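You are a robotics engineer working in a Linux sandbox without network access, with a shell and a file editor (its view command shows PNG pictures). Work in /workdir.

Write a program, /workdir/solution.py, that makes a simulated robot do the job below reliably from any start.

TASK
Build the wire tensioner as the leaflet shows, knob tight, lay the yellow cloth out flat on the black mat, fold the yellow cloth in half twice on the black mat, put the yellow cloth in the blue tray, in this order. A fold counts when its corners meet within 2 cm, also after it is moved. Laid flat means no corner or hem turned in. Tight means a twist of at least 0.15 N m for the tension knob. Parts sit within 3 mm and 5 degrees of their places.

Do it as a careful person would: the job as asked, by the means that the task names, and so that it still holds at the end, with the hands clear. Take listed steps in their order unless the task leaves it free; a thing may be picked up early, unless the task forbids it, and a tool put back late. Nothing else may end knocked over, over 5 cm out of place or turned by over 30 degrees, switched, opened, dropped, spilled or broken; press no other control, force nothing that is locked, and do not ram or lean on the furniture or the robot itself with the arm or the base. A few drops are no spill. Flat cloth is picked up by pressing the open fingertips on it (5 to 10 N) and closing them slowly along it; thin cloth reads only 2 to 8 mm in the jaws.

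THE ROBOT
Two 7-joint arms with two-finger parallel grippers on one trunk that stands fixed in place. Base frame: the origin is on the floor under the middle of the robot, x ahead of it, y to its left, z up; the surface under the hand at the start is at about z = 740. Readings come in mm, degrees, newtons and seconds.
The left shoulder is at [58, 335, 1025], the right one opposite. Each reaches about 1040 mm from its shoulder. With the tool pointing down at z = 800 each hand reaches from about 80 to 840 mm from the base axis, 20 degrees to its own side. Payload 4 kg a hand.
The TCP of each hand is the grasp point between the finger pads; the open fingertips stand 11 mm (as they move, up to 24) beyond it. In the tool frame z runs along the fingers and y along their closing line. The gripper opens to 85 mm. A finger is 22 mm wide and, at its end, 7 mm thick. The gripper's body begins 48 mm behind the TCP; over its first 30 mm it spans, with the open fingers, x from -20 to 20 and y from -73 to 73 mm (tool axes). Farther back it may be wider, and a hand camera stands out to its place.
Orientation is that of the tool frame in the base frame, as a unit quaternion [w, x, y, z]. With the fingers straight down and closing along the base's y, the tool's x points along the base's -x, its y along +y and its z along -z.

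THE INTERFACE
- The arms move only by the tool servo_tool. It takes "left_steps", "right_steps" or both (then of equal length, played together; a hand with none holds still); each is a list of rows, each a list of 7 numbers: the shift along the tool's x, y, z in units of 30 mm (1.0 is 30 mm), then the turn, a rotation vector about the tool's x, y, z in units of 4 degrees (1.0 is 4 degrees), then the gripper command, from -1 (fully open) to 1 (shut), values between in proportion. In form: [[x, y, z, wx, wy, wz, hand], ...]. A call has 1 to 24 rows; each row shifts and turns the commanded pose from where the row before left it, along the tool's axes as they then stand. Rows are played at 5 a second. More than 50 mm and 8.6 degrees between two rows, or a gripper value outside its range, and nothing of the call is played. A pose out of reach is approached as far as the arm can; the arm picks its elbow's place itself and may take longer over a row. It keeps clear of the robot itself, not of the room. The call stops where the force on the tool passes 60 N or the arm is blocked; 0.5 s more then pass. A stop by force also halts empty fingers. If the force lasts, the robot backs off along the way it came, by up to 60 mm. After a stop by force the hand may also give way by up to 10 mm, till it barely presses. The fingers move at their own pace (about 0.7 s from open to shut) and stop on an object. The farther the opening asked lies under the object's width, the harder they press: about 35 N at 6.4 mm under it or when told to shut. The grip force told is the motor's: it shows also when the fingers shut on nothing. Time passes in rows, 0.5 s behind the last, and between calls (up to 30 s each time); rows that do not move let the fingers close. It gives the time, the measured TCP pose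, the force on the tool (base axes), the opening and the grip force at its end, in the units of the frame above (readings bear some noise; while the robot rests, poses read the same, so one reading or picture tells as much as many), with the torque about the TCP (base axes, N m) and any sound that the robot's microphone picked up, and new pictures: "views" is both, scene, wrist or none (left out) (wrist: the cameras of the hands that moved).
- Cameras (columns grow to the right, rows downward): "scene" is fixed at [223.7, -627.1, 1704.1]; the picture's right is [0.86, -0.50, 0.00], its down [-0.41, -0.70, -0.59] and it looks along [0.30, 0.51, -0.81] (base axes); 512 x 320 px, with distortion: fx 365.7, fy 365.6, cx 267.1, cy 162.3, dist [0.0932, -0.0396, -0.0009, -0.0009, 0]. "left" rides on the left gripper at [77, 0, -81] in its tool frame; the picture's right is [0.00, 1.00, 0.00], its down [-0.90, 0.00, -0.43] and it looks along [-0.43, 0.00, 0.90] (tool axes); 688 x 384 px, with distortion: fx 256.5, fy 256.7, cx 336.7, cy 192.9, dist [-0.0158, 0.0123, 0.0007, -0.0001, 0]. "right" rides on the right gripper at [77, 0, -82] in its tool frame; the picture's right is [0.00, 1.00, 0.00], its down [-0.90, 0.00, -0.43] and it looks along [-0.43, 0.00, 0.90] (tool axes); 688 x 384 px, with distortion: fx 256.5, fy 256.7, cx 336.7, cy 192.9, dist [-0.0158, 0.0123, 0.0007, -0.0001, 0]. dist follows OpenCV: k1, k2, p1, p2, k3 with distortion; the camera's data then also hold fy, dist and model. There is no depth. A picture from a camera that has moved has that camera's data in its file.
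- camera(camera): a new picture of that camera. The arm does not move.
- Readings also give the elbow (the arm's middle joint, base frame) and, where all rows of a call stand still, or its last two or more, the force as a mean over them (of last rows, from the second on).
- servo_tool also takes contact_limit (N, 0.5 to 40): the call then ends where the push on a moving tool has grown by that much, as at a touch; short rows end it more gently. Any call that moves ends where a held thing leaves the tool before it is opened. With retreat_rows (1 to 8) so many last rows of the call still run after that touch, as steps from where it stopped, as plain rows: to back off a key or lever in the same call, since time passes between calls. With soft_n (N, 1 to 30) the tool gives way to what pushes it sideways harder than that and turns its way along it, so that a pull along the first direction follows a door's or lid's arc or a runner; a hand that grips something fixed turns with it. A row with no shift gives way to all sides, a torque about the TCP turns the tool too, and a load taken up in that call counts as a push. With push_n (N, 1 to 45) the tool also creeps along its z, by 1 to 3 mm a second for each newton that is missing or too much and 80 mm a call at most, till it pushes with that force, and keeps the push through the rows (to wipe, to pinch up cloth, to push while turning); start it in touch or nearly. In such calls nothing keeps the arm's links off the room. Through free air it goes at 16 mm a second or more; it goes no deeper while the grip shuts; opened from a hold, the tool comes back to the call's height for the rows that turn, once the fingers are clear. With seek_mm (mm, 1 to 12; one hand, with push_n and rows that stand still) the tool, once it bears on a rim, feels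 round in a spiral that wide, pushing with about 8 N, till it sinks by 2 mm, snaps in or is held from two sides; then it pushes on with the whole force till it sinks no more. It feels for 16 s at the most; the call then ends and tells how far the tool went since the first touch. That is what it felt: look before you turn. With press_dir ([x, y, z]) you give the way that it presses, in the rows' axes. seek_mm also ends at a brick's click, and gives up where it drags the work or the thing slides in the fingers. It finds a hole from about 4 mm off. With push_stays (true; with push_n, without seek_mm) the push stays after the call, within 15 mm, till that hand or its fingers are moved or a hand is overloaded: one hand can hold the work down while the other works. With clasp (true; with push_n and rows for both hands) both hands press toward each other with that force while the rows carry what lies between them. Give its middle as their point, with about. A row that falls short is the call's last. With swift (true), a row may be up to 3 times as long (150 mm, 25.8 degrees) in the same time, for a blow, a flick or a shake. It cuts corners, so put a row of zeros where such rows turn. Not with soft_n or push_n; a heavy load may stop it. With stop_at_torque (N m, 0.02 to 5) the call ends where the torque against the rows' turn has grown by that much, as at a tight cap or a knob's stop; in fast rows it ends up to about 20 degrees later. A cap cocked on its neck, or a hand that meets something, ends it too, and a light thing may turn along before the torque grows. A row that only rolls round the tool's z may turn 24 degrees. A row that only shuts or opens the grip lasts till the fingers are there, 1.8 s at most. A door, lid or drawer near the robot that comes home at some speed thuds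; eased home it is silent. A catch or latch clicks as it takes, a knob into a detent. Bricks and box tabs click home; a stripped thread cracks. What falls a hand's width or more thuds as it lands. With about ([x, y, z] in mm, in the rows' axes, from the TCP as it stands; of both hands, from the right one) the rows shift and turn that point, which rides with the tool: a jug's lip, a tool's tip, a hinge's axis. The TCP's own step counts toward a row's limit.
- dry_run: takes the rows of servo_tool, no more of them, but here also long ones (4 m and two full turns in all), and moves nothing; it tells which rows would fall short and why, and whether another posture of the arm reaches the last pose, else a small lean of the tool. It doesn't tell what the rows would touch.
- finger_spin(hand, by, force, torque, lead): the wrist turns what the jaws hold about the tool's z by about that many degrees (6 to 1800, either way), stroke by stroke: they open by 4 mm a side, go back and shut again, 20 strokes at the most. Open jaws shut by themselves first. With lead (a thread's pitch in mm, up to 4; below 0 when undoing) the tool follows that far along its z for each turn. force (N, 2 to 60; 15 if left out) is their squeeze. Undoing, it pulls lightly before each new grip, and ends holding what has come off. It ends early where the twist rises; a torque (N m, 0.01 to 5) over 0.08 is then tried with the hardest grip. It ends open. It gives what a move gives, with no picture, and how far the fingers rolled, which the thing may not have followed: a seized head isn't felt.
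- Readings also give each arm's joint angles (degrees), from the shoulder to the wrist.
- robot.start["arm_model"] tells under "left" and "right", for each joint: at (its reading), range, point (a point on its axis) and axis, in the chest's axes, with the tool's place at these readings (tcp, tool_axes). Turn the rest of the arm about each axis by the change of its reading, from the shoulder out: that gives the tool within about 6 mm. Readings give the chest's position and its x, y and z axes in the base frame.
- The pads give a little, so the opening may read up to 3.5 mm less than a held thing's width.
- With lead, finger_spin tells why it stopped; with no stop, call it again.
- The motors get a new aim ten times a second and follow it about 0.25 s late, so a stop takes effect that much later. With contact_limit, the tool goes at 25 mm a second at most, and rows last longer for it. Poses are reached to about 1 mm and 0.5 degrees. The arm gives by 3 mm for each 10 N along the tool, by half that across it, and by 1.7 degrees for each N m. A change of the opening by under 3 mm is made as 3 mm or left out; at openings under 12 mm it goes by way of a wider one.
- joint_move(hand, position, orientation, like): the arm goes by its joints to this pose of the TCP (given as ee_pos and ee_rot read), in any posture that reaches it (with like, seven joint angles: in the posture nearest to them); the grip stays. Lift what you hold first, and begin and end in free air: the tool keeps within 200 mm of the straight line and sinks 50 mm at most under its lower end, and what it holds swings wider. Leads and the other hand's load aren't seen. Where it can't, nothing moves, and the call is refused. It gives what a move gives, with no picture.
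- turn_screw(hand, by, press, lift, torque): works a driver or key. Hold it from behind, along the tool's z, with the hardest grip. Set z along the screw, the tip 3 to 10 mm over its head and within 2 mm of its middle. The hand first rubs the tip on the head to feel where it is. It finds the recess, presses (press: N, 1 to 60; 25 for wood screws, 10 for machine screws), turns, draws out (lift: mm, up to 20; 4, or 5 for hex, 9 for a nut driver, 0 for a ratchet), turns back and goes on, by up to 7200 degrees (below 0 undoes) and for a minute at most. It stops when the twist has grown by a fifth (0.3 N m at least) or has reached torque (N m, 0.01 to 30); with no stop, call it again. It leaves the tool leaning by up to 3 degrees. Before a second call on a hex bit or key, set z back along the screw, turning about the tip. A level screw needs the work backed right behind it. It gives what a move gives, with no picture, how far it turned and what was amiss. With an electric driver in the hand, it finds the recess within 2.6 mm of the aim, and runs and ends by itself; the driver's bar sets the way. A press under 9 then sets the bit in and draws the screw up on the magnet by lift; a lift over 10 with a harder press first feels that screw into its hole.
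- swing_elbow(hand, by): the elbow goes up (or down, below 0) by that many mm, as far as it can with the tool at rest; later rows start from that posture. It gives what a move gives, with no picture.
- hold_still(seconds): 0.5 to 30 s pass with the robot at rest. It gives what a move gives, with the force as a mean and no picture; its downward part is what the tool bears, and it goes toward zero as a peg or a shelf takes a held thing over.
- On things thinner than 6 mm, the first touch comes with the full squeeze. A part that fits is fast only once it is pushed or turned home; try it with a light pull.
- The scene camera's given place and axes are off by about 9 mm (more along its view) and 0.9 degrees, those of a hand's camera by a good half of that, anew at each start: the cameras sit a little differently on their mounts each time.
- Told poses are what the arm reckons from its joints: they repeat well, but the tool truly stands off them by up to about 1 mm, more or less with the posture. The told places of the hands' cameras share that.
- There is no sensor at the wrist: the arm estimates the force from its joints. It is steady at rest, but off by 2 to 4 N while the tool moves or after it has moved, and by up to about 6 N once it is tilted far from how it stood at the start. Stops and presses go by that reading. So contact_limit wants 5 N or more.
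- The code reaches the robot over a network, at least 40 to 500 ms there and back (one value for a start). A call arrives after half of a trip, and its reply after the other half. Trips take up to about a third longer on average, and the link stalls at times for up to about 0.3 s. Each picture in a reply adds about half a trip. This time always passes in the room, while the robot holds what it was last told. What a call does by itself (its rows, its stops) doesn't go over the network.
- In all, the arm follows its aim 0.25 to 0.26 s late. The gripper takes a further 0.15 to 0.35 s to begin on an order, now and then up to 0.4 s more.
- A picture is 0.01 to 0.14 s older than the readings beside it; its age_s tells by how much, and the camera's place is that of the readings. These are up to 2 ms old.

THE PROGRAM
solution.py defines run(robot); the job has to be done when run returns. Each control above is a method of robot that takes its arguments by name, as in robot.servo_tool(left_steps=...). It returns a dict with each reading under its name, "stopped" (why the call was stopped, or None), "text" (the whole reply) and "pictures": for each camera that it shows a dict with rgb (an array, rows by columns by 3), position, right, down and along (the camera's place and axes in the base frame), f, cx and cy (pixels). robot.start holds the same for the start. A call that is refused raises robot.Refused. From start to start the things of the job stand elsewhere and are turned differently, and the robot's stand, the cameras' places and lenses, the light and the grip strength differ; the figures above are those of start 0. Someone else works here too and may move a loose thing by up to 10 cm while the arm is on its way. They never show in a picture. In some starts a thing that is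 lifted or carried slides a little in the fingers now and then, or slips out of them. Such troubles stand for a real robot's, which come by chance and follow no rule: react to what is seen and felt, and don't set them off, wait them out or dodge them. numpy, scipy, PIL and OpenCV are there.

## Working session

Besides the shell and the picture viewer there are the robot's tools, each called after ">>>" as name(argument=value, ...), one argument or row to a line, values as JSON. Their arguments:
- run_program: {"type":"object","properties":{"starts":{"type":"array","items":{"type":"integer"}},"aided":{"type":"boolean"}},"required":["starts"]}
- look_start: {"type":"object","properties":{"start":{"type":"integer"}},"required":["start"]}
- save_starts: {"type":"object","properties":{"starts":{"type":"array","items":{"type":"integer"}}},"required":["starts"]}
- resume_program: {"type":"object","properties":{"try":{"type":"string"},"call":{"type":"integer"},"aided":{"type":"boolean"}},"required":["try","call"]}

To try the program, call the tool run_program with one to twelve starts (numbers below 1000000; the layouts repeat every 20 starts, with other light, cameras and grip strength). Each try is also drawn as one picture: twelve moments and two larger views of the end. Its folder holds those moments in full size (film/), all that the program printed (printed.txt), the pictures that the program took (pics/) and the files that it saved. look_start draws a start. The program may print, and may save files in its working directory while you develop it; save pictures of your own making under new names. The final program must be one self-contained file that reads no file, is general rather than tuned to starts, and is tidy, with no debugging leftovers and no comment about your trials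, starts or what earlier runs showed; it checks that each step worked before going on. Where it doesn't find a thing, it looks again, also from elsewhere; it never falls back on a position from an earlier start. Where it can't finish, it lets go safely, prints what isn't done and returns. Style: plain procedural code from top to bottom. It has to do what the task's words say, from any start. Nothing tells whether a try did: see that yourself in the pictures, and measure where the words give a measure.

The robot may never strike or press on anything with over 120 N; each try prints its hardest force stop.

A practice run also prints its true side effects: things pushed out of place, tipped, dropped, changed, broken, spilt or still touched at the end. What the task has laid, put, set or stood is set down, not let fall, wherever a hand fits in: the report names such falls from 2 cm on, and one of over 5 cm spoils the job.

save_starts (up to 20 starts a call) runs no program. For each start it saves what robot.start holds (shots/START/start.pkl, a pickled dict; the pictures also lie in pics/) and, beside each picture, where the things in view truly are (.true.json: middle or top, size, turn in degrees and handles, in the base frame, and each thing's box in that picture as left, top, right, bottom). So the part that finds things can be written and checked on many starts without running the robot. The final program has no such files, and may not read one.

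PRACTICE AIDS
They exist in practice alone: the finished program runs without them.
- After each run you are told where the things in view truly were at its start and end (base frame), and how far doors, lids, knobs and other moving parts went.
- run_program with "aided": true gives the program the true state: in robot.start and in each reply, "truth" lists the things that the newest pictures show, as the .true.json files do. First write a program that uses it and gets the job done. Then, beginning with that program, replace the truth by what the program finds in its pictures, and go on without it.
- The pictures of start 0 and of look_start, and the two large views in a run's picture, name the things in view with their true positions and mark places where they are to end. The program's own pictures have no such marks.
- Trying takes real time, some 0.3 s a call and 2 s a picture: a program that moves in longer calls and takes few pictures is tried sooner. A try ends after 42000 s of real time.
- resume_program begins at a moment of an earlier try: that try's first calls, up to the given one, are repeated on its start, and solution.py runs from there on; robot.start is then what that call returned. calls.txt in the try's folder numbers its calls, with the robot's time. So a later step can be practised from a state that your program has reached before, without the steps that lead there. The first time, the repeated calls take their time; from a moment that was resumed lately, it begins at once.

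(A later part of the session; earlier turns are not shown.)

```bash
cd /workdir/dev && cat p1_core.py
```

```text
"""Build the wire tensioner, lay the cloth out flat, fold it twice and put it in the tray.

Lengths are in mm, angles in degrees and forces in newtons, all in the base frame.
A pose is [x, y, z, yaw, lean about x, lean about y]; all angles zero is fingers straight down.
"""
import cv2
import numpy as np
from scipy import ndimage
from scipy.optimize import least_squares
from scipy.spatial.transform import Rotation

HANDS = ("left", "right")
SIDE = {"left": 1, "right": -1}
DOWN = np.diag([-1.0, 1.0, -1.0])
CAMERA_OFFSET = 77.0
SHOULDER = {hand: np.array([58.0, 335.0 * SIDE[hand], 1025.0]) for hand in HANDS}
WRIST_BEHIND_TCP, WRIST_REACH = 338.0, 738.0

bot = None
arm = {hand: {"pose": np.zeros(6), "grip": -1.0, "mount": np.zeros(6)} for hand in HANDS}
world = {"table": 740.0, "mat_z": 742.0, "wood": np.array([130.0, 90.0, 55.0]), "parts": [], "foot": None,
         "rims": np.zeros((0, 2)), "last held": []}


class Trouble(Exception):
    """A step that could not be done."""


# ---------------------------------------------------------------- geometry

def unit(v):
    v = np.asarray(v, float)
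    return v / max(np.linalg.norm(v), 1e-9)


def heading(angle):
    return np.array([np.cos(np.radians(angle)), np.sin(np.radians(angle))])


def bearing(v):
    return float(np.degrees(np.arctan2(v[1], v[0])))


def wrap(angle, period=360.0):
    return (angle + period / 2) % period - period / 2


def distance(a, b):
    return float(np.linalg.norm(np.asarray(a, float)[:2] - np.asarray(b, float)[:2]))


def pose_at(xy, z, yaw, lean=(0.0, 0.0)):
    return np.array([xy[0], xy[1], z, yaw, lean[0], lean[1]], float)


def lean_toward(direction, angle):
    """The lean that swings the fingertips toward a level direction."""
    d = unit(direction[:2])
    return angle * np.array([d[1], -d[0]])


def axes_of(pose):
    lean = Rotation.from_rotvec([pose[4], pose[5], 0.0], degrees=True)
    return (lean * Rotation.from_euler("z", pose[3], degrees=True)).as_matrix() @ DOWN


def pose_from(position, axes, near_yaw):
    lean = lean_toward(axes[:, 2], np.degrees(np.arccos(np.clip(-axes[2, 2], -1, 1))))
    upright = Rotation.from_rotvec([*-lean, 0.0], degrees=True).as_matrix() @ axes
    return pose_at(position, position[2], near_yaw + wrap(bearing(-upright[:, 0]) - near_yaw), lean)


def tip_reach(gap):
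    """How far the fingertips stand beyond the TCP at this opening."""
    return float(np.interp(gap, [0, 17, 25, 34, 42, 55, 68, 85], [24.3, 24.5, 24.2, 23.3, 22.5, 20.1, 17, 11]))


def grip_for(gap):
    return float(np.clip(1 - gap / 42.5, -1, 1))


def middle_yaw(hand, xy):
    """The yaw in the middle of the wrist's range at this place."""
    return bearing(xy[:2] - SHOULDER[hand][:2]) + 165 * SIDE[hand]


def wrist_yaws(hand, xy, yaw, period=180.0):
    """The yaws, a period apart, that the wrist reaches at this place; the nearest to its present one first."""
    middle = middle_yaw(hand, xy)
    options = np.arange(middle - 150 + (yaw - middle + 150) % period, middle + 150, period)
    return sorted(options, key=lambda option: abs(option - arm[hand]["pose"][3]))


def reaches(hand, pose):
    return np.linalg.norm(pose[:3] - WRIST_BEHIND_TCP * axes_of(pose)[:, 2] - SHOULDER[hand]) < WRIST_REACH


def tip_pose(hand, xy, height, yaw, level=False, lean=(0.0, 0.0)):
    """The pose that holds the shut fingertips this high over the mat, pointing down or as little outward as the reach asks.

    If level, the tool leans only about its closing line, so that both fingertips stay equally high."""
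    outward = xy[:2] - SHOULDER[hand][:2]
    if level:
        outward = heading(yaw) * np.copysign(1, heading(yaw) @ outward)
    for angle in range(0, 26 if level else 56, 2):
        pose = pose_at(xy, world["mat_z"] + height + 0.18 * angle + 0.14 * np.hypot(*lean), yaw, lean_toward(outward, angle) + lean)
        pose[:3] -= tip_reach(0) * axes_of(pose)[:, 2]
        if reaches(hand, pose):
            break
    return pose


# ---------------------------------------------------------------- motion

def note(reply):
    """Keep the readings of a reply."""
    for hand in HANDS:
        if hand + "_ee_pos" in reply:
            state, position = arm[hand], reply[hand + "_ee_pos"]
            state["joints"] = np.array(reply[hand + "_joint angles"], float)
            wound = middle_yaw(hand, position) - SIDE[hand] * state["joints"][6]
            w, x, y, z = reply[hand + "_ee_rot"]
            state["pose"] = pose_from(position, Rotation.from_quat([x, y, z, w]).as_matrix(), wound)
            state["gap"] = reply[hand + "_finger_gap"]
            state["squeeze"] = reply[hand + "_gripper_force"]
            state["force"] = np.array(reply.get(hand + "_mean force", reply[hand + "_force"]), float)
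            state["torque"] = np.array(reply[hand + "_ft_torque"], float)
    return reply


def row_between(a, b, grip):
    axes = axes_of(a)
    turn = Rotation.from_matrix(axes.T @ axes_of(b)).as_rotvec(degrees=True)
    return [float(v) for v in (*(axes.T @ (b[:3] - a[:3]) / 30), *(turn / 4), grip)]


def plan(paths, step):
    """Cut the hands' paths (equally many poses each) into equally many short steps."""
    tracks = {hand: [arm[hand]["pose"]] for hand in paths}
    for goals in zip(*paths.values()):
        moves = [np.asarray(goal, float) - tracks[hand][-1] for hand, goal in zip(paths, goals)]
        count = max(max(np.linalg.norm(m[:3]) / step, (abs(m[3]) + np.hypot(m[4], m[5])) / 8.3) for m in moves)
        count = max(1, int(np.ceil(count)))
        for hand, m in zip(paths, moves):
            start = tracks[hand][-1]
            tracks[hand] += [start + m * (k + 1) / count for k in range(count)]
    return tracks


def follow(paths, step=40.0, **options):
    """Move the hands along their paths together. Returns why the motion stopped, or None."""
    tracks = plan(paths, step)
    count = len(next(iter(tracks.values()))) - 1
    for first in range(0, count, 24):
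        last = min(first + 24, count)
        steps = {}
        for hand, track in tracks.items():
            steps[hand + "_steps"] = [row_between(track[k], track[k + 1], arm[hand]["grip"]) for k in range(first, last)]
        reply = note(bot.servo_tool(**steps, **options))
        if reply["stopped"]:
            return reply["stopped"]
    return None


def miss(hand, pose):
    """How far the hand is from a pose, a degree counted as a millimetre."""
    return float(np.linalg.norm(arm[hand]["pose"] - pose))


def move(paths, step=40.0, within=4.0):
    """Move the hands through free air and make sure that they arrive. Returns whether they did."""
    ends = {hand: path[-1:] for hand, path in paths.items()}
    stopped = follow(paths, step)
    for _ in range(3):
        if stopped or all(miss(hand, ends[hand][0]) <= within for hand in paths):
            break
        stopped = follow(ends, step)
    return all(miss(hand, ends[hand][0]) <= max(within, 2.0) for hand in paths)


def go(hand, *path, **options):
    return move({hand: path}, **options)


def lower(hand, pose, step, limit):
    """Move toward a pose till the hand bears on something, going on after stops that were no touch. Returns whether it does."""
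    for _ in range(4):
        before = arm[hand]["pose"].copy()
        if not follow({hand: [pose]}, step, contact_limit=limit):
            return False
        if miss(hand, before) < 2.5 or miss(hand, pose) < 5:
            break
    return True


def at_height(hand, z):
    pose = arm[hand]["pose"].copy()
    pose[2] = z
    return pose


def travel(hand, pose, height, **options):
    """Rise to at least this height, cross over and come down to the pose."""
    path = [at_height(hand, height)] if arm[hand]["pose"][2] < height - 3 else []
    if pose[2] < height:
        path.append(pose_at(pose, height, pose[3], pose[4:]))
    return go(hand, *path, pose, **options)


def cross_over(poses, height, **options):
    """The same for several hands at once."""
    paths = {}
    for hand, pose in poses.items():
        paths[hand] = [at_height(hand, max(height, arm[hand]["pose"][2])), pose_at(pose, max(height, pose[2]), pose[3], pose[4:]), pose]
    return move(paths, **options)


def set_jaws(gaps, rows=1, **options):
    """Bring the jaws to these openings, evenly over so many rows."""
    steps = {}
    for hand, gap in gaps.items():
        grips = np.linspace(arm[hand]["grip"], grip_for(gap), rows + 1)[1:]
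        steps[hand + "_steps"] = [[0.0] * 6 + [float(g)] for g in grips]
        arm[hand]["grip"] = grip_for(gap)
    return note(bot.servo_tool(**steps, **options))


def hold(hand, rows, **options):
    """Rows that stand still, for the options that press or feel."""
    return note(bot.servo_tool(**{hand + "_steps": [[0.0] * 6 + [arm[hand]["grip"]]] * rows}, **options))


def roll(hand, angle, step, **options):
    """Turn the hand about its own axis, clockwise as seen from behind it. Returns why it stopped, or None."""
    count = int(np.ceil(abs(angle) / step))
    rows = [[0.0] * 5 + [float(angle / count / 4), arm[hand]["grip"]]] * count
    return note(bot.servo_tool(**{hand + "_steps": rows}, **options))["stopped"]


def rest(seconds=0.5):
    return note(bot.hold_still(seconds=seconds))


def park_pose(hand):
    return pose_at([380, 430 * SIDE[hand]], 1060, 90 * SIDE[hand])


def reset_posture(hand):
    """Bring the arm by its joints to its parking pose, elbow up and wrist well inside its range."""
    pose = park_pose(hand)
    x, y, z, w = Rotation.from_matrix(axes_of(pose)).as_quat()
    note(bot.joint_move(hand=hand, position=[float(v) for v in pose[:3]], orientation=[w, x, y, z],
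                        like=[-35, 12, -25, 98, 5, 72, 85]))


def park(hand):
    travel(hand, park_pose(hand), 960, step=48, within=15)


def feel_surface(hand, xy):
    """The height of the bare surface here, by a touch with the shut fingers."""
    yaw = arm[hand]["pose"][3]
    arm[hand]["grip"] = 1.0
    travel(hand, pose_at(xy, world["table"] + 45, yaw), 900)
    if not follow({hand: [pose_at(xy, world["table"] + 5, yaw)]}, 2.5, contact_limit=7):
        raise Trouble("no surface under the hand")
    return arm[hand]["pose"][2] - tip_reach(0)


# ---------------------------------------------------------------- cameras

def shoot(hand):
    """A picture from a hand's camera, with the pose and opening that the hand had."""
    picture = dict(bot.camera(camera=hand)["pictures"][hand], hand=hand, gap=arm[hand]["gap"])
    offset, turn = arm[hand]["camera"]
    axes = np.column_stack([picture["right"], picture["down"], picture["along"]]) @ turn.T
    picture["pose"] = pose_from(picture["position"] - axes @ offset, axes, arm[hand]["pose"][3])
    return picture


def note_cameras(reply):
    """Keep where each camera is meant to sit in its tool's frame."""
    for hand in HANDS:
        picture, pose = reply["pictures"][hand], arm[hand]["pose"]
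        seen_axes = np.column_stack([picture["right"], picture["down"], picture["along"]])
        arm[hand]["camera"] = (axes_of(pose).T @ (picture["position"] - pose[:3]), axes_of(pose).T @ seen_axes)


def camera_frame(picture, mount=None):
    """The camera's place and its axes (as columns), corrected for how it sits on its mount."""
    mount = arm[picture["hand"]]["mount"] if mount is None else mount
    axes = np.column_stack([picture["right"], picture["down"], picture["along"]])
    return picture["position"] + axes @ mount[:3], axes @ Rotation.from_rotvec(mount[3:], degrees=True).as_matrix()


def project(picture, points, mount=None):
    place, axes = camera_frame(picture, mount)
    seen = (np.asarray(points, float) - place) @ axes
    depth = np.maximum(seen[..., 2], 1.0)
    x, y = np.clip(seen[..., 0] / depth, -2, 2), np.clip(seen[..., 1] / depth, -2, 2)
    k1, k2, p1, p2, k3 = picture["dist"]
    r2 = x * x + y * y
    scale = 1 + r2 * (k1 + r2 * (k2 + r2 * k3))
    u = x * scale + 2 * p1 * x * y + p2 * (r2 + 2 * x * x)
    v = y * scale + p1 * (r2 + 2 * y * y) + 2 * p2 * x * y
    return np.stack([picture["f"] * u + picture["cx"], picture["fy"] * v + picture["cy"]], -1)


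def rays(picture, pixels, mount=None):
    """The camera's place and the directions in which it sees these pixels."""
    place, axes = camera_frame(picture, mount)
    lens = np.array([[picture["f"], 0, picture["cx"]], [0, picture["fy"], picture["cy"]], [0, 0, 1]])
    flat = cv2.undistortPoints(np.asarray(pixels, float).reshape(-1, 1, 2), lens, np.asarray(picture["dist"], float))
    return place, np.column_stack([flat.reshape(-1, 2), np.ones(len(flat))]) @ axes.T


def on_level(picture, pixels, z, mount=None):
    place, directions = rays(picture, pixels, mount)
    return place + directions * ((z - place[2]) / directions[:, 2])[:, None]


def with_z(points, z):
    points = np.asarray(points, float)
    return np.concatenate([points[..., :2], np.full(points.shape[:-1] + (1,), float(z))], -1)


def sample(image, pixels):
    pixels = np.asarray(pixels, np.float32)
    grid = pixels.reshape(-1, pixels.shape[-2], 2)
    values = cv2.remap(image, grid[..., 0], grid[..., 1], cv2.INTER_LINEAR)
    return values.reshape(pixels.shape[:-1] + image.shape[2:])


def clear_of_fingers(picture):
    """1 where the hand's own fingers do not hide the picture."""
    height, width = picture["rgb"].shape[:2]
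    mask = np.ones((height, width), np.float32)
    half = picture["gap"] / 2
    for side in (-1, 1):
        outline = [(half * 1.85 - 24, 196 + half * 0.6), (half * 2.15 + 42, 196 + half * 0.6),
                   (half * 3.3 + 70, 255 + half * 1.1), (half * 3.0 + 240, 345 + half * 0.4),
                   (half * 3.0 + 240, height), (half * 1.85 - 24, height)]
        cv2.fillPoly(mask, [np.int32([(picture["cx"] + side * u, v) for u, v in outline])], 0)
    mask[-32:, 200:-200] = 0
    mask[[0, -1]] = 0
    mask[:, [0, -1]] = 0
    return mask


def top_view(picture, centre, half, z, scale=1.0):
    """The level z seen from straight above: rows run along x, columns along y, scale mm apart.

    Returns the colours, where they are valid, and the place of the first pixel."""
    offsets = np.arange(-half, half + scale / 2, scale)
    grid = np.stack(np.meshgrid(centre[0] + offsets, centre[1] + offsets, indexing="ij"), -1)
    pixels = project(picture, with_z(grid, z))
    return sample(picture["rgb"].astype(np.float32), pixels), sample(clear_of_fingers(picture), pixels) > 0.99, grid[0, 0]


def viewing_pose(xy, height, yaw, back=0.0):
    """The pose that holds the camera this high straight over a place, the tool tipped back by so much."""
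    pose = pose_at(xy, height, yaw, lean_toward(heading(yaw), -back))
    pose[:3] -= axes_of(pose) @ [CAMERA_OFFSET, 0, -81]
    return pose
```

```bash
cd /workdir/dev && cat p5_cloth.py p6_handling.py
```

```text
# ---------------------------------------------------------------- seeing the cloth

LONG_SIDE, SHORT_SIDE = 340.0, 300.0


def yellow_in(picture, centre, half, z):
    """Where a top view shows the cloth's colour, where it is valid, and the place of each of its pixels."""
    rgb, valid, origin = top_view(picture, centre, half, z)
    places = origin + np.moveaxis(np.indices(valid.shape), 0, -1)
    red, green, blue = np.moveaxis(blur(rgb, 0.7) + 4, -1, 0)
    wood = world["wood"] + 4
    yellower = green - blue * wood[1] / wood[2]
    yellow = (yellower > 0.08 * green) & (ndimage.maximum_filter(yellower, 5) > 0.2 * green) & (green - blue > 15)
    warm = (red - blue > 0.25 * red) & (red - blue > 15) & (within_rectangle(places, world["mat"]) > 5)
    past_blur = red - blue > 0.35 * ndimage.maximum_filter(red - blue, 5)
    return (yellow | warm) & past_blur & (red > green) & valid, valid, places


def cloth_in(pictures, centre, half, height=1.0):
    """The outline of the cloth, each spot taken from the nearest camera that sees it; None if there is hardly any."""
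    yellow, nearest = False, np.inf
    for picture in pictures:
        seen, valid, places = yellow_in(picture, centre, half, world["mat_z"] + height)
        away = np.where(valid, np.linalg.norm(places - picture["position"][:2], axis=-1), np.inf)
        yellow, nearest = np.where(away < nearest, seen, yellow), np.minimum(away, nearest)
    patch = largest(closed(opened(yellow, 1), 3))
    return outline_of(patch, places[0, 0]) if patch.sum() > 2500 else None


def area_of(outline):
    return cv2.contourArea(np.float32(outline))


def outline_of(patch, origin):
    """Points a millimetre apart round a patch, anticlockwise."""
    points = max(cv2.findContours(np.uint8(patch), cv2.RETR_EXTERNAL, cv2.CHAIN_APPROX_NONE)[0], key=len)[:, 0, ::-1]
    points = ndimage.gaussian_filter1d(points + origin, 1.5, axis=0, mode="wrap")
    if cv2.contourArea(np.float32(points), oriented=True) < 0:
        points = points[::-1]
    points = np.vstack([points, points[:1]])
    run = np.append(0, np.cumsum(np.linalg.norm(np.diff(points, axis=0), axis=1)))
    return np.column_stack([np.interp(np.arange(0, run[-1], 1.0), run, points[:, k]) for k in (0, 1)])


def tips_of(outline):
    """The outline's pointed places, each with how much it looks like a corner of the cloth lying flat (0 to 1)."""
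    ahead, behind = np.roll(outline, -22, 0) - outline, np.roll(outline, 22, 0) - outline
    angles = np.degrees(np.angle((behind @ [1, 1j]) / (ahead @ [1, 1j]))) % 360
    tips = []
    for index in np.flatnonzero((angles < 130) & (angles == ndimage.minimum_filter1d(angles, 45, mode="wrap"))):
        sides, middles, crooked = [], [], 0.0
        for way in (1, -1):
            points = outline.take(index + way * np.arange(5, 45), 0, mode="wrap")
            _, spread, axes = np.linalg.svd(points - points.mean(0), full_matrices=False)
            sides.append(axes[0] * np.sign(axes[0] @ (points[-1] - points[0])))
            middles.append(points.mean(0))
            crooked += spread[1] / np.sqrt(len(points))
        angle = (bearing(sides[1]) - bearing(sides[0])) % 360
        run = np.linalg.lstsq(np.column_stack([sides[0], -sides[1]]), middles[1] - middles[0], rcond=None)[0]
        blunt = np.linalg.norm(outline - middles[0] - run[0] * sides[0], axis=1).min()
        doubt = (max(angle - 95, 0) / 15) ** 2 + (max(80 - angle, 0) / 50) ** 2 + (max(blunt - 2, 0) / 8) ** 2 + (crooked / 3) ** 2
        tips.append({"at": outline[index], "index": index, "angle": angle, "blunt": blunt, "score": 1 / (1 + doubt),
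                     "inward": unit(unit(ahead[index]) + unit(behind[index]))})
    return tips


def stretch_of(outline, first, last):
    """The outline from one tip on to another."""
    return outline.take(first["index"] + np.arange((last["index"] - first["index"]) % len(outline) + 1), 0, mode="wrap")


def inward_of(stretch):
    """The direction from a stretch of outline into the cloth."""
    return heading(bearing(stretch[-1] - stretch[0]) + 90)


def corners_of(outline):
    """The outline's four outermost points, anticlockwise, if it is taken for a rectangle."""
    angle = cv2.minAreaRect(np.float32(outline))[2]
    return np.array([outline[np.argmax(outline @ heading(angle + 45 + 90 * k))] for k in range(4)])


def is_rectangle(outline, sides, play):
    """Whether the outline is that of a rectangle with these sides, with every corner and every hem out."""
    corners = corners_of(outline)
    lengths = np.linalg.norm(np.roll(corners, -1, 0) - corners, axis=1)
    lacking = min((np.tile(order, 2) - lengths for order in (sides, sides[::-1])), key=lambda v: np.abs(v).max())
    tips = [tip for tip in tips_of(outline) if tip["angle"] < 112 and tip["blunt"] < 7]
    pointed = [any(distance(tip["at"], corner) < 8 for tip in tips) for corner in corners]
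    log("rectangle", lacking, pointed, area_of(outline) / np.prod(sides))
    return all(pointed) and np.abs(lacking).max() < play and area_of(outline) > np.prod(np.array(sides) - play / 2)


def on_mat(outline):
    return within_rectangle(outline, world["mat"]).min() > -2


def look_at_mat():
    """Look down on the mat with both hands. Returns the cloth's outline, or None."""
    poses = {}
    for hand in HANDS:
        arm[hand]["grip"] = -1.0
        xy = (min(world["mat"]["middle"][0], 560), world["mat"]["middle"][1] + 10 + 100 * SIDE[hand])
        poses[hand] = viewing_pose(xy, world["table"] + 380, 90 * SIDE[hand], 10)
    cross_over(poses, over_stud(), step=48, within=15)
    return cloth_in([shoot(hand) for hand in HANDS], world["mat"]["middle"], 330)


# ---------------------------------------------------------------- handling the cloth

PINCH_GAP, PINCH_INSET, PINCH_FORCE = 48.0, 12, 9.0


def pinch_from(place, direction, share=1.0, gap=PINCH_GAP):
    """A pinch with one fingertip at this place and the other a gap away; share is how much of the way the first one sweeps."""
    return {"at": place + gap / 2 * unit(direction), "line": bearing(direction), "gap": gap, "share": share}


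def pinch_along_hem(stretch, inward):
    """A pinch that gathers the corner at the start of a stretch of outline along its hem."""
    along = unit(stretch[PINCH_INSET + 48] - stretch[PINCH_INSET])
    return pinch_from(stretch[PINCH_INSET] + 9 * unit(inward - along * (inward @ along)), along)


def pinch_across_tip(outline, index, gap=PINCH_GAP):
    """A pinch that takes a point of the outline from both sides."""
    before, after = outline.take([index - 35, index + 35], 0, mode="wrap")
    across = unit(after - before)
    inward = heading(bearing(across) + 90)
    middle = (before + after) / 2
    middle = middle + max(20 - (middle - outline[index]) @ inward, 0) * inward
    return pinch_from(middle - gap / 2 * across, across, 0.5, gap)


def fit_hand(hand, pinch, turn, goal):
    """The pinch with a yaw at which this hand can make it and then bring it, turned by so much, to the goal; or None."""
    low, tall = foot_obstacles()
    low.append((world["rims"], 8))
    tall.append((world["leaflet"], -35))
    options = []
    for yaw in np.arange(-540, 540, 180) + (pinch["line"] + 90) % 180:
        strain = max(abs(yaw - middle_yaw(hand, pinch["at"])), abs(yaw + turn - middle_yaw(hand, goal)))
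        room = room_for_hand(pinch["at"], yaw, pinch["gap"], low, tall)
        if strain < 168 and room > 4 and reaches(hand, tip_pose(hand, pinch["at"], 0, yaw, level=True)):
            options.append((strain + 2 * max(25 - room, 0), yaw))
    return dict(pinch, yaw=min(options)[1]) if options else None


def sweep_jaws(pinches, opening, force):
    """Shut or open the jaws slowly with the fingertips pressed on the cloth, each finger going its share of the way."""
    steps = {}
    for hand, pinch in pinches.items():
        shares = np.concatenate([np.zeros(3), np.linspace(0, 1, 12), [1]])
        gaps = (pinch["gap"] + 6) * shares if opening else pinch["gap"] * (1 - shares)
        drift = (pinch["share"] - 0.5) * np.sign(heading(pinch["line"]) @ heading(pinch["yaw"] + 90))
        steps[hand + "_steps"] = [[0.0, float(drift * (before - gap) / 30), 0.0, 0.0, 0.0, 0.0, grip_for(gap)]
                                  for before, gap in zip(gaps, gaps[1:])]
        arm[hand]["grip"] = grip_for(gaps[-1])
    if note(bot.servo_tool(**steps, push_n=force))["stopped"]:
        set_jaws({hand: pinch["gap"] * opening for hand, pinch in pinches.items()}, 5)


def gripping(hands):
    return all(0.6 < arm[hand]["gap"] < 30 for hand in hands)


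def hover(pinches, height):
    for hand, pinch in pinches.items():
        arm[hand]["grip"] = grip_for(pinch["gap"])
    poses = {hand: tip_pose(hand, pinch["at"], height, pinch["yaw"], level=True) for hand, pinch in pinches.items()}
    return cross_over(poses, over_stud(), step=48)


def pinch_up(pinches):
    """Press the open fingertips on the cloth and shut them along it. Returns whether every hand has hold of it."""
    if not hover(pinches, 28):
        log("hover missed", [(arm[h]["pose"], pinches[h]) for h in pinches])
        return False
    follow({hand: [tip_pose(hand, pinch["at"], 1, pinch["yaw"], level=True)] for hand, pinch in pinches.items()}, 5, contact_limit=8)
    sweep_jaws(pinches, False, PINCH_FORCE)
    log("pinched", [(h, arm[h]["gap"], arm[h]["pose"].round()) for h in pinches])
    return gripping(pinches)


def carry(stations, step):
    """Take the held cloth through these stations, each a pose for every hand. Returns whether they all still hold it."""
    hands = list(stations[0])
    for _ in range(4):
        if not follow({hand: [poses[hand] for poses in stations] for hand in hands}, step) or not gripping(hands):
            break
        stations = stations[np.argmin([miss(hands[0], poses[hands[0]]) for poses in stations]):]
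    if max(miss(h, stations[-1][h]) for h in hands) > 12: log("short", [(stations[-1][h].round(), arm[h]["pose"].round()) for h in hands], DBG["reply"]["text"].split("time_s")[0][:200])
    return gripping(hands)


def let_go():
    """Set down on the mat whatever the hands still hold, and open them."""
    holders = [hand for hand in HANDS if gripping([hand])]
    if len(holders) == 1 and arm[holders[0]]["pose"][2] > world["mat_z"] + 50:
        hand = holders[0]
        other = HANDS[hand == "left"]
        park(other)
        drape(hand, arm[hand]["pose"][3], arm[hand]["pose"][2] - world["mat_z"])
    elif holders:
        follow({hand: [tip_pose(hand, arm[hand]["pose"], 8, arm[hand]["pose"][3])] for hand in holders}, 20, contact_limit=8)
    set_jaws({hand: 60 for hand in HANDS})


# ---------------------------------------------------------------- laying the cloth out flat

def drape_line(hand):
    """Where this hand ends when it drapes the cloth across the mat, and the direction in which it goes."""
    middle = world["mat"]["middle"]
    return np.array([min(middle[0] + 150, 700), middle[1] + 10 + 130 * SIDE[hand]]), heading(38 * SIDE[hand])


def drape(hand, yaw, length):
    """Let the cloth hang from one hand and trail it out over the mat, so that its lowest corner ends up showing."""
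    end, way = drape_line(hand)
    run = min(length + 110, 500)
    here = arm[hand]["pose"]
    lifted = [tip_pose(hand, here, 150, here[3]), tip_pose(hand, (here[:2] + end - run * way) / 2, length, (here[3] + yaw) / 2)]
    lifted = [pose for pose in lifted if pose[2] > here[2]]
    stations = [(run, length), (run - 45, length - 25), (45, 45), (0, 6)]
    carry([{hand: pose} for pose in lifted + [tip_pose(hand, end - back * way, height, yaw) for back, height in stations]], 35)
    world["last held"] = [end]
    set_jaws({hand: 50})


def heap_in(picture, centre, half):
    """The middle of the heap of cloth in this picture, or None."""
    outline = cloth_in([picture], centre, half, 25)
    if outline is None or area_of(outline) < 6000:
        return None
    inside = np.zeros((2 * half + 1, 2 * half + 1), np.uint8)
    cv2.fillPoly(inside, [np.int32(outline - centre + half)[:, ::-1]], 1)
    depth = ndimage.distance_transform_edt(np.pad(inside, 1))[1:-1, 1:-1]
    return centre - half + np.array(np.unravel_index(depth.argmax(), depth.shape))


def note_rims(picture):
    """Add the pale or blue things that stand beside the mat to those that the fingers keep off."""
    rgb, valid, origin = top_view(picture, world["mat"]["middle"] + (120, 220), 320, world["table"] + 35, 3.0)
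    points = origin + 3.0 * np.argwhere(valid & (rgb[..., 2] > 0.75 * rgb[..., 0] + 10))
    on_table = on_level(picture, project(picture, with_z(points, world["table"] + 35)), world["table"])
    world["rims"] = np.vstack([world["rims"], points[within_rectangle(on_table, world["mat"]) < -8]])


def find_heap():
    """Look over the table for the cloth. Returns the hand on its side, and its middle."""
    for hand, y in (("left", 340), ("left", 120), ("left", 540), ("right", -150), ("right", -400)):
        xy = np.array([min(world["mat"]["middle"][0], 540), world["mat"]["middle"][1] + y])
        arm[hand]["grip"] = -1.0
        park(HANDS[hand == "left"])
        travel(hand, viewing_pose(xy, world["table"] + 440, 90 * SIDE[hand], 10), over_stud(), step=48, within=15)
        picture = shoot(hand)
        note_rims(picture)
        heap = heap_in(picture, xy + (80, 0), 400)
        if heap is not None:
            return hand, heap
    raise Trouble("the yellow cloth was not found")


def fetch_cloth():
    """Take the cloth from where it lies in a heap and drape it over the mat."""
    for attempt in range(6):
        hand, heap = find_heap()
        for _ in range(3):
            yaw = bearing(heap - SHOULDER[hand][:2]) + 180 * SIDE[hand]
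            arm[hand]["grip"] = grip_for(54)
            travel(hand, tip_pose(hand, heap, 150, yaw, level=True), over_stud())
            before, heap = heap, heap_in(shoot(hand), heap, 220)
            if heap is None or distance(heap, before) < 25:
                break
        if heap is None:
            continue
        go(hand, tip_pose(hand, heap, 70, yaw, level=True))
        lower(hand, tip_pose(hand, heap, 0 if attempt else 18, yaw, level=True), 5, 7)
        set_jaws({hand: 0}, 6)
        log("heap", heap, arm[hand]["gap"], arm[hand]["pose"])
        if gripping([hand]) and carry([{hand: tip_pose(hand, heap, height, yaw)} for height in (100, 330)], 30):
            drape(hand, 120 * SIDE[hand], 360)
            return
        let_go()
    raise Trouble("the yellow cloth could not be picked up")


def cloth_middle(depth, width):
    """Where the middle of a cloth this deep and wide should lie: on the mat, within reach and away from the tensioner."""
    mat = world["mat"]
    play = np.maximum((mat["sides"] - (depth, width)) / 2 - 14, 0)
    return np.clip((520, max(mat["middle"][1] + 15, 30)), mat["middle"] - play, mat["middle"] + play)


def plan_spread(pinches, inward, depth):
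    """Share two pinches out between the hands, so that the cloth, which lies inward of them, can be laid along x; or None."""
    for first, second in sorted((pinches, pinches[::-1]), key=lambda pair: -pair[0]["at"][1]):
        turn = wrap(90 - bearing(first["at"] - second["at"]))
        middle = cloth_middle(depth, LONG_SIDE + SHORT_SIDE - depth) if depth >= SHORT_SIDE else cloth_middle(360, 400)
        way = -np.sign(heading(bearing(inward) + turn)[0])
        fitted = {hand: fit_hand(hand, pinch, turn, middle + (way * depth / 2, 130 * SIDE[hand]))
                  for hand, pinch in zip(HANDS, (first, second))}
        if abs(turn) < 115 and all(fitted.values()):
            return {"pinches": fitted, "turn": turn, "way": way, "middle": middle, "depth": depth}
    return None


def pair_poses(middle, half, turn, height, yaws, level=False, lean=(0.0, 0.0)):
    """Poses for both hands, half this far to either side of a middle; unturned, the left one lies toward +y."""
    return {hand: tip_pose(hand, middle + half * heading(turn + 90 * SIDE[hand]), height, yaws[hand] + turn, level, lean) for hand in HANDS}


def held_pair():
    """The middle between both hands' fingertips, half their distance, how far the pair is turned, and their yaws if it were not."""
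    left, right = [(arm[hand]["pose"][:3] + tip_reach(0) * axes_of(arm[hand]["pose"])[:, 2])[:2] for hand in HANDS]
    turn = wrap(bearing(left - right) - 90)
    return (left + right) / 2, distance(left, right) / 2, turn, {hand: arm[hand]["pose"][3] - turn for hand in HANDS}


def lift_pair(goal, goal_turn, height):
    """Raise the cloth between both hands and bring it, hanging free, over the goal. Returns whether they still hold it."""
    middle, half, turn, yaws = held_pair()
    via = (middle + world["mat"]["middle"]) / 2 if distance(middle, goal) > 150 else middle
    count = int(abs(goal_turn - turn) // 25) + 1
    stations = [pair_poses((middle + via) / 2, half - 1, turn, 0.45 * height, yaws), pair_poses(via, half - 1, turn, height, yaws)]
    for share in np.arange(1, count + 1) / count:
        stations.append(pair_poses(via + share * (goal - via), half - 1, turn + share * (goal_turn - turn), height, yaws))
    return carry(stations, 35)


def spread(job):
    """Lift the cloth by two pinches and trail it out over the mat."""
    depth, forward = job["depth"], np.array([job["way"], 0.0])
    end = job["middle"] + (depth / 2 - 9) * forward
    if pinch_up(job["pinches"]):
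        _, half, _, yaws = held_pair()
        stations = [pair_poses(end - back * forward, half - 1, 0, height, yaws, level=height < 50)
                    for back, height in ((depth + 15, depth - 40), (70, 45), (0, 3))]
        if lift_pair(end - (depth + 55) * forward, 0, depth + 15) and not peek("hang") and carry(stations, 25):
            sweep_jaws(job["pinches"], True, 3)
            world["last held"] = [arm[hand]["pose"][:2] for hand in HANDS]
            return
    let_go()


def just_held(tip):
    return any(distance(tip["at"], place) < 75 for place in world["last held"])


def hem_spread(outline, tips):
    """The spread by the stretch of outline that looks most like a whole hem, or None."""
    jobs = []
    for first in tips:
        for last in tips:
            stretch = stretch_of(outline, first, last)
            chord = distance(first["at"], last["at"])
            if not (215 < chord < LONG_SIDE + 15 and len(stretch) < 1.25 * chord):
                continue
            inward = inward_of(stretch)
            length = min((LONG_SIDE, SHORT_SIDE), key=lambda side: abs(side - len(stretch) + 3))
            bulge = -((stretch - stretch[0]) @ inward).min()
            score = 1 / (1 + ((length - len(stretch)) / 35) ** 2 + (bulge / 25) ** 2)
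            pinches = []
            for tip, hem in ((first, stretch), (last, stretch[::-1])):
                score *= np.sqrt(tip["score"]) * (0.65 if just_held(tip) else 1.0)
                narrow = distance(*outline.take([tip["index"] - 60, tip["index"] + 60], 0, mode="wrap")) < 62
                pinches.append(pinch_across_tip(outline, tip["index"]) if narrow else pinch_along_hem(hem, inward))
            job = plan_spread(pinches, inward, LONG_SIDE + SHORT_SIDE - length)
            if job:
                jobs.append(dict(job, score=score * (1 - abs(job["turn"]) / 1000)))
    return max(jobs, key=lambda job: job["score"], default=None)


def diagonal_spread(outline):
    """The spread by the two ends of the cloth if it lies stretched out from corner to corner, or None."""
    apart = np.linalg.norm(outline[::3, None] - outline[None, ::3], axis=-1)
    ends = 3 * np.array(np.unravel_index(apart.argmax(), apart.shape))
    if apart.max() < 365:
        return None
    across = heading(bearing(outline[ends[0]] - outline[ends[1]]) + 90)
    pinches = [pinch_across_tip(outline, end) for end in ends]
    return plan_spread(pinches, across * -np.sign(across[0]), 240) or plan_spread(pinches, across * np.sign(across[0]), 240)


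def drape_by_tip(outline, tips, skip):
    """Drape the cloth from one of its tips, the most corner-like but for so many. Returns whether a hand could get at one."""
    tips = [tip for tip in tips if not just_held(tip)] or tips
    tips = sorted(tips, key=lambda tip: -tip["score"])
    for tip in tips[skip % len(tips):] + tips if tips else []:
        for hand in HANDS:
            end, way = drape_line(hand)
            turn = wrap(bearing(-way) - bearing(tip["inward"]))
            pinch = fit_hand(hand, pinch_across_tip(outline, tip["index"]), turn, end)
            if pinch:
                park(HANDS[hand == "left"])
                if pinch_up({hand: pinch}):
                    drape(hand, pinch["yaw"] + turn, 440)
                else:
                    let_go()
                return True
    return False


def lay_flat():
    """Work the cloth open on the mat till it lies flat. Returns its outline.

    Draped from a corner it shows the opposite one; spread by both it is a triangle; spread by a hem it opens."""
    best_share, stalls, drapes, triangle = 0.0, 0, 0, False
    for _ in range(ROUNDS):
        outline = look_at_mat()
        tlog("VIEW")
        if outline is None or np.mean(within_rectangle(outline, world["mat"]) > -25) < 0.6:
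            fetch_cloth()
            continue
        share = area_of(outline) / LONG_SIDE / SHORT_SIDE
        if share > 0.9 and is_rectangle(outline, (LONG_SIDE, SHORT_SIDE), 16) and on_mat(outline):
            return outline
        stalls = 0 if share > best_share + 0.02 else stalls + 1
        best_share = max(best_share, share)
        tips = tips_of(outline)
        hem = hem_spread(outline, tips)
        diagonal = None if triangle or share > 0.6 else diagonal_spread(outline)
        least = 0.03 if triangle or share > 0.6 else 0.6 if diagonal else 0.4
        job = hem if hem and hem["score"] > least else diagonal
        log("choice", round(share, 2), stalls, hem and round(hem["score"], 2), bool(diagonal), job and (job is hem, job["turn"], job["way"], job["depth"]))
        if job and stalls < (8 if share > 0.8 else 3):
            spread(job)
            triangle = job is diagonal
            continue
        if not drape_by_tip(outline, tips, drapes // 3):
            fetch_cloth()
        best_share, stalls, drapes, triangle = 0.0, 0, drapes + 1, False
    raise Trouble("the cloth does not lie flat")
```

```bash
cd /workdir/dev && cat p7_fold.py; cat c13.py; cat vw.py; cat lg.sh; cat st.py; cat full.py
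```

```text
# ---------------------------------------------------------------- folding the cloth

SIDE_INSET = 10.0


def crease_pinches(outline, length, turn):
    """Pinches at the middles of the two sides of about this length, for the pair of hands to be turned so; and the turn it has."""
    corners = corners_of(outline)
    sides = np.roll(corners, -1, 0) - corners
    lengths = np.linalg.norm(sides, axis=1)
    start = min((0, 1), key=lambda k: abs(lengths[k] + lengths[k + 2] - 2 * length))
    ends = (corners + sides / 2)[start::2]
    if not -135 <= wrap(bearing(ends[0] - ends[1]) - 90) < 45:
        ends = ends[::-1]
    across = unit(ends[0] - ends[1])
    along = heading(bearing(across) - 90)
    return {hand: pinch_from(end - SIDE_INSET * SIDE[hand] * across - PINCH_GAP / 2 * along, along, 0.5)
            for hand, end in zip(HANDS, ends)}, wrap(bearing(along))


def trail(length, end, turn, way):
    """Lift what hangs from both hands, trail it out in this direction and let go of its held edge here."""
    _, half, _, yaws = held_pair()
    hanging = length - 20
    stations = [(DRAG + hanging + 25, hanging - 10, TILT / 2), (DRAG + 50, 50, TILT), (DRAG + 25, 35, TILT), (25, 25, TILT), (0, 5, TILT)]
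    if not (lift_pair(end - (DRAG + hanging + 60) * way, turn, hanging + 25) and not peek("hang")):
        return let_go()
    for back, height, tilt in stations:
        if not carry([pair_poses(end - back * way, half - 1, turn, height, yaws, height < 50, lean_toward(way, -tilt))], 15):
            return let_go()
        for hand in HANDS: shoot(hand, "lay")
        tlog("lay")
    slide_off(way)
    for hand in HANDS: shoot(hand, "rel")
    tlog("rel")


def slide_off(way):
    """Open the tilted jaws, the lower finger staying where it is, and draw them back from the cloth."""
    steps = {}
    for hand in HANDS:
        upward = np.sign(axes_of(arm[hand]["pose"])[:2, 1] @ -way)
        steps[hand + "_steps"] = [[0.0, float(upward * 4 / 30), 0.0, 0.0, 0.0, 0.0, grip_for(gap)] for gap in (10, 18, 26)] + [[0.0] * 6 + [grip_for(26)]] * 2
        steps[hand + "_steps"] += [[0.0, 0.0, -8 / 30, 0.0, 0.0, 0.0, grip_for(26)]] * 8
        arm[hand]["grip"] = grip_for(26)
    note(bot.servo_tool(**steps))


def fold_in_half(outline, length, width, turn, way, end, yaws):
    pinches, present = crease_pinches(outline, length, turn)
    for hand in HANDS:
        pinches[hand]["yaw"] = yaws[hand] + present
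    if pinch_up(pinches):
        for hand in HANDS: shoot(hand, "pinch")
        trail(length / 2, end, turn, way)
    else:
        let_go()
    outline = look_at_mat()
    tlog("FOLDED"); log("apart", apart())
    return outline


def first_fold(outline):
    mat = world["mat"]["middle"]
    end = np.array([np.clip(490, mat[0] - 45, mat[0] + 45), mat[1] + LONG_SIDE / 4 + 20])
    return fold_in_half(outline, LONG_SIDE, SHORT_SIDE, -90, heading(90), end, {"left": 270, "right": -90})


def second_fold(outline):
    mat = world["mat"]["middle"]
    end = np.array([max(mat[0] - 130, 350), mat[1] + 30])
    return fold_in_half(outline, SHORT_SIDE, LONG_SIDE / 2, 0, heading(180), end, {"left": 270, "right": -270})


# ---------------------------------------------------------------- putting the cloth in the tray

TRAY_SIDES, TRAY_RIM, TRAY_FLOOR = np.array([220.0, 240.0]), 25.0, 4.0


def tray_in(picture, centre, half):
    """The blue tray's rim in this picture, or None."""
    rgb, valid, origin = top_view(picture, centre, half, world["table"] + TRAY_RIM, 2.0)
    red, green, blue = np.moveaxis(np.log(blur(rgb, 0.8) + 4), -1, 0)
    labels, count = ndimage.label(closed(opened(valid & (blue - red > 0.55) & (blue - green > 0.25), 1), 3))
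    for label in range(1, count + 1):
        tray = rectangle_of(labels == label, origin, 2.0)
        if np.abs(np.sort(tray["sides"]) - TRAY_SIDES).max() < 25:
            return tray
    return None


def find_tray():
    """Look over the table for the blue tray, and then at it from straight above. Returns it and that picture."""
    arm["left"]["grip"] = -1.0
    for spot in ((-60, 380), (60, 480), (-140, 500), (60, 280), (0, 600)):
        xy = world["mat"]["middle"] + spot
        for _ in range(3):
            travel("left", viewing_pose(xy, world["table"] + 400, 90, 20), over_stud(), step=48, within=15)
            picture = shoot("left")
            tray = tray_in(picture, xy, 360)
            log("tray", tray)
            if tray is None:
                break
            if distance(tray["middle"], xy) < 50:
                return tray, picture
            xy = tray["middle"]
    raise Trouble("the blue tray was not found")


def put_in_tray(outline):
    park("right")
    tray, _ = find_tray()
    corners = corners_of(outline)
    k = np.argmax([(corners[k] + corners[(k + 1) % 4])[0] for k in range(4)])
    a, b = corners[k], corners[(k + 1) % 4]
    along = unit(b - a); inward = heading(bearing(along) + 90)
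    way = heading(tray["yaw"]); depth = SHORT_SIDE / 2
    if CARRY == 0:
        pinch = pinch_from((a + b) / 2 - 24 * along + 9 * inward, along, 0.5); taken = 9
    elif CARRY == 1:
        pinch = pinch_from((a + b) / 2 - 6 * inward, inward, 1.0); taken = 42
    else:
        pinch = pinch_from((a + b) / 2 + 9 * inward, inward, 1.0); taken = 57
    turn = wrap(bearing(way) - bearing(-inward))
    end = tray["middle"] + (depth / 2 - taken) * way
    pinch = fit_hand("left", pinch, turn, end)
    if not pinch_up({"left": pinch}):
        return let_go()
    here, yaw, hanging = arm["left"]["pose"][:2], pinch["yaw"] + turn, depth - taken
    start = end - (hanging - 10) * way
    stations = [(here + 0.3 * hanging * inward, 0.7 * hanging), (here + 0.6 * hanging * inward, hanging + 70)]
    carry([{"left": tip_pose("left", xy, height, pinch["yaw"])} for xy, height in stations], 15)
    peek("lifted")
    stations = [(start, hanging + 70), (start - 10 * way, hanging + 25), (end - 0.35 * hanging * way, 0.5 * hanging), (end, 22), (end, 8)]
    carry([{"left": tip_pose("left", xy, height, yaw)} for xy, height in stations], 15)
    peek("down")
    sweep_jaws({"left": pinch}, True, 3)
    go("left", at_height("left", world["mat_z"] + 90)); shoot("left", "rel")
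    find_tray(); tlog("TRAY"); log("apart", apart())
def end_pinches(outline, far, inset, gap, side=10):
    corners = corners_of(outline)
    k = np.argmax([(corners[k] + corners[(k + 1) % 4])[0] * far for k in range(4)])
    ends = sorted((corners[k], corners[(k + 1) % 4]), key=lambda p: -p[1])
    across = unit(ends[0] - ends[1]); inward = heading(bearing(across) + 90 * far); turn = bearing(across) - 90
    return {hand: dict(pinch_from(end - side * SIDE[hand] * across + inset * inward, inward, 1.0, gap), yaw=270 * SIDE[hand] + turn) for hand, end in zip(HANDS, ends)}, distance(*ends)
def relay(outline, far, inset, gap, mode):
    pinches, width = end_pinches(outline, far, inset, gap); out = np.array([far, 0.0])
    depth = 340 if width < 320 else 300
    if not pinch_up(pinches): return let_go()
    _, half, _, yaws = held_pair()
    def run_to(S, step=20): return carry([pair_poses(end + s * out, half - 1, 0, h, yaws, h < 50, lean_toward(out, t)) for s, h, t in S], step)
    hanging = depth - inset - gap; end = cloth_middle(depth, width) + (hanging - depth / 2) * out
    lift_pair(end - (hanging + 70) * out, 0, hanging + 30); tsee("hang", "scene")
    run_to([(-hanging - 25, hanging - 12, 0), (-55, inset + 30, 0), (0, inset + 16, 0)]); both("over")
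    if mode == "in":
        run_to([(-0.3 * inset, 0.9 * inset, 0), (-0.9 * inset, 0.5 * inset, 0), (-inset - 3, 4, 0)], 6)
    elif mode == "tilt":
        run_to([(0, inset + 12, 25), (-0.3 * inset, 0.5 * inset, 25), (-0.5 * inset, 5, 12), (-0.5 * inset, 4, 0)], 6)
    elif mode == "air":
        run_to([(0, inset + 10, 25)], 6); set_jaws({h: 60 for h in HANDS}); both("end"); return
    both("end")
    sweep_jaws(pinches, True, 3)
    move({hand: [at_height(hand, world["mat_z"] + 75)] for hand in HANDS}); both("rel")
def run(robot):
    restore(robot); outline = look_at_mat(); log(*flatness())
    for far, inset, gap, mode in ((-1, 14, 44, "in"), (1, 14, 44, "tilt"), (-1, 28, 44, "in"), (1, 28, 44, "tilt"), (-1, 14, 44, "air"), (1, 20, 44, "air")):
        relay(outline, far, inset, gap, mode)
        outline = look_at_mat(); log("RESULT", far, inset, gap, mode, *flatness())
# vw.py RUN [first] [cols] [size]: all pictures of a run, overview pairs fused
exec(open('/workdir/dev/off.py').read())
runs=sys.argv[1].split(','); first=int(sys.argv[2]) if len(sys.argv)>2 else 0; cols=int(sys.argv[3]) if len(sys.argv)>3 else 5; S=int(sys.argv[4]) if len(sys.argv)>4 else 320
only=sys.argv[5].split(',') if len(sys.argv)>5 else None
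ims=[]
for run in runs:
  F=[f for f in sorted(glob.glob(f'/workdir/runs/{run}/s[0-9]*.png')) if int(os.path.basename(f)[1:4])>=first and (not only or any(o in os.path.basename(f) for o in only))]
  k=0
  while k<len(F):
    f=F[k]
    if 'l_look_at_mat' in f and k+1<len(F):
        ims.append(fused([load(f,True),load(F[k+1],True)],half=250,scale=500/(S-1))[0][:S,:S]); k+=2; continue
    im=cv2.imread(f); h,w=im.shape[:2]; im=cv2.resize(im[:,(w-h)//2-16:(w+h)//2+16],(S,S*h//(h+32)),interpolation=cv2.INTER_AREA)
    cv2.putText(im,os.path.basename(f)[:-4],(3,14),0,0.5,(0,255,255),1); ims.append(im); k+=1
mont(ims,'/workdir/tmp/m.png',cols)
#!/bin/bash
sed 's/np.float64//g; s/np.True_/T/g; s/array//g; s/\(\.[0-9][0-9]\)[0-9]*/\1/g; s/the force on the tool changed.*got/TOUCH/; s/  */ /g' /workdir/runs/$1/log.txt | cut -c1-${2:-400}
# st.py RUN sNNN [RUN sNNN ...]: states for resume_program, chosen by the robot's time
import sys,glob,pickle,base64
S={}
for run,s in zip(sys.argv[1::2],sys.argv[2::2]):
    f=glob.glob(f'/workdir/runs/{run}/{s}*.pkl')[0]; d=pickle.load(open(f,'rb'))
    S[d['time']]=(d['arm'],d['world'])
    L=[l.split() for l in open(f'/workdir/runs/{run}/calls.txt') if l[0].isdigit()]
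    print(run,d['time'],[l[:3] for l in L if abs(float(l[1])-d['time'])<0.7])
open('/workdir/dev/state.py','w').write('''
def restore(robot):
    import base64
    begin(robot); S = pickle.loads(base64.b64decode(%r))
    t = rest()["time_s"]; a, w = S[min(S, key=lambda k: abs(k - t))]
    for h in HANDS: arm[h].update(a[h])
    world.update(w); rest()
'''%base64.b64encode(pickle.dumps(S)))
# full.py RUN cols scale names...: whole pictures
exec(open('/workdir/dev/off.py').read())
ims=[]; sc=float(sys.argv[3])
for run in sys.argv[1].split(','):
  for f in sorted(glob.glob(f'/workdir/runs/{run}/s[0-9]*.png')):
    if any(o in os.path.basename(f) for o in sys.argv[4:]):
        im=cv2.resize(cv2.imread(f),None,fx=sc,fy=sc,interpolation=cv2.INTER_CUBIC if sc>1 else cv2.INTER_AREA); cv2.putText(im,run[:3]+run[9:]+' '+os.path.basename(f)[:-4],(3,14),0,0.5,(0,255,255),1); ims.append(im)
mont(ims,'/workdir/tmp/m.png',int(sys.argv[2]))
```

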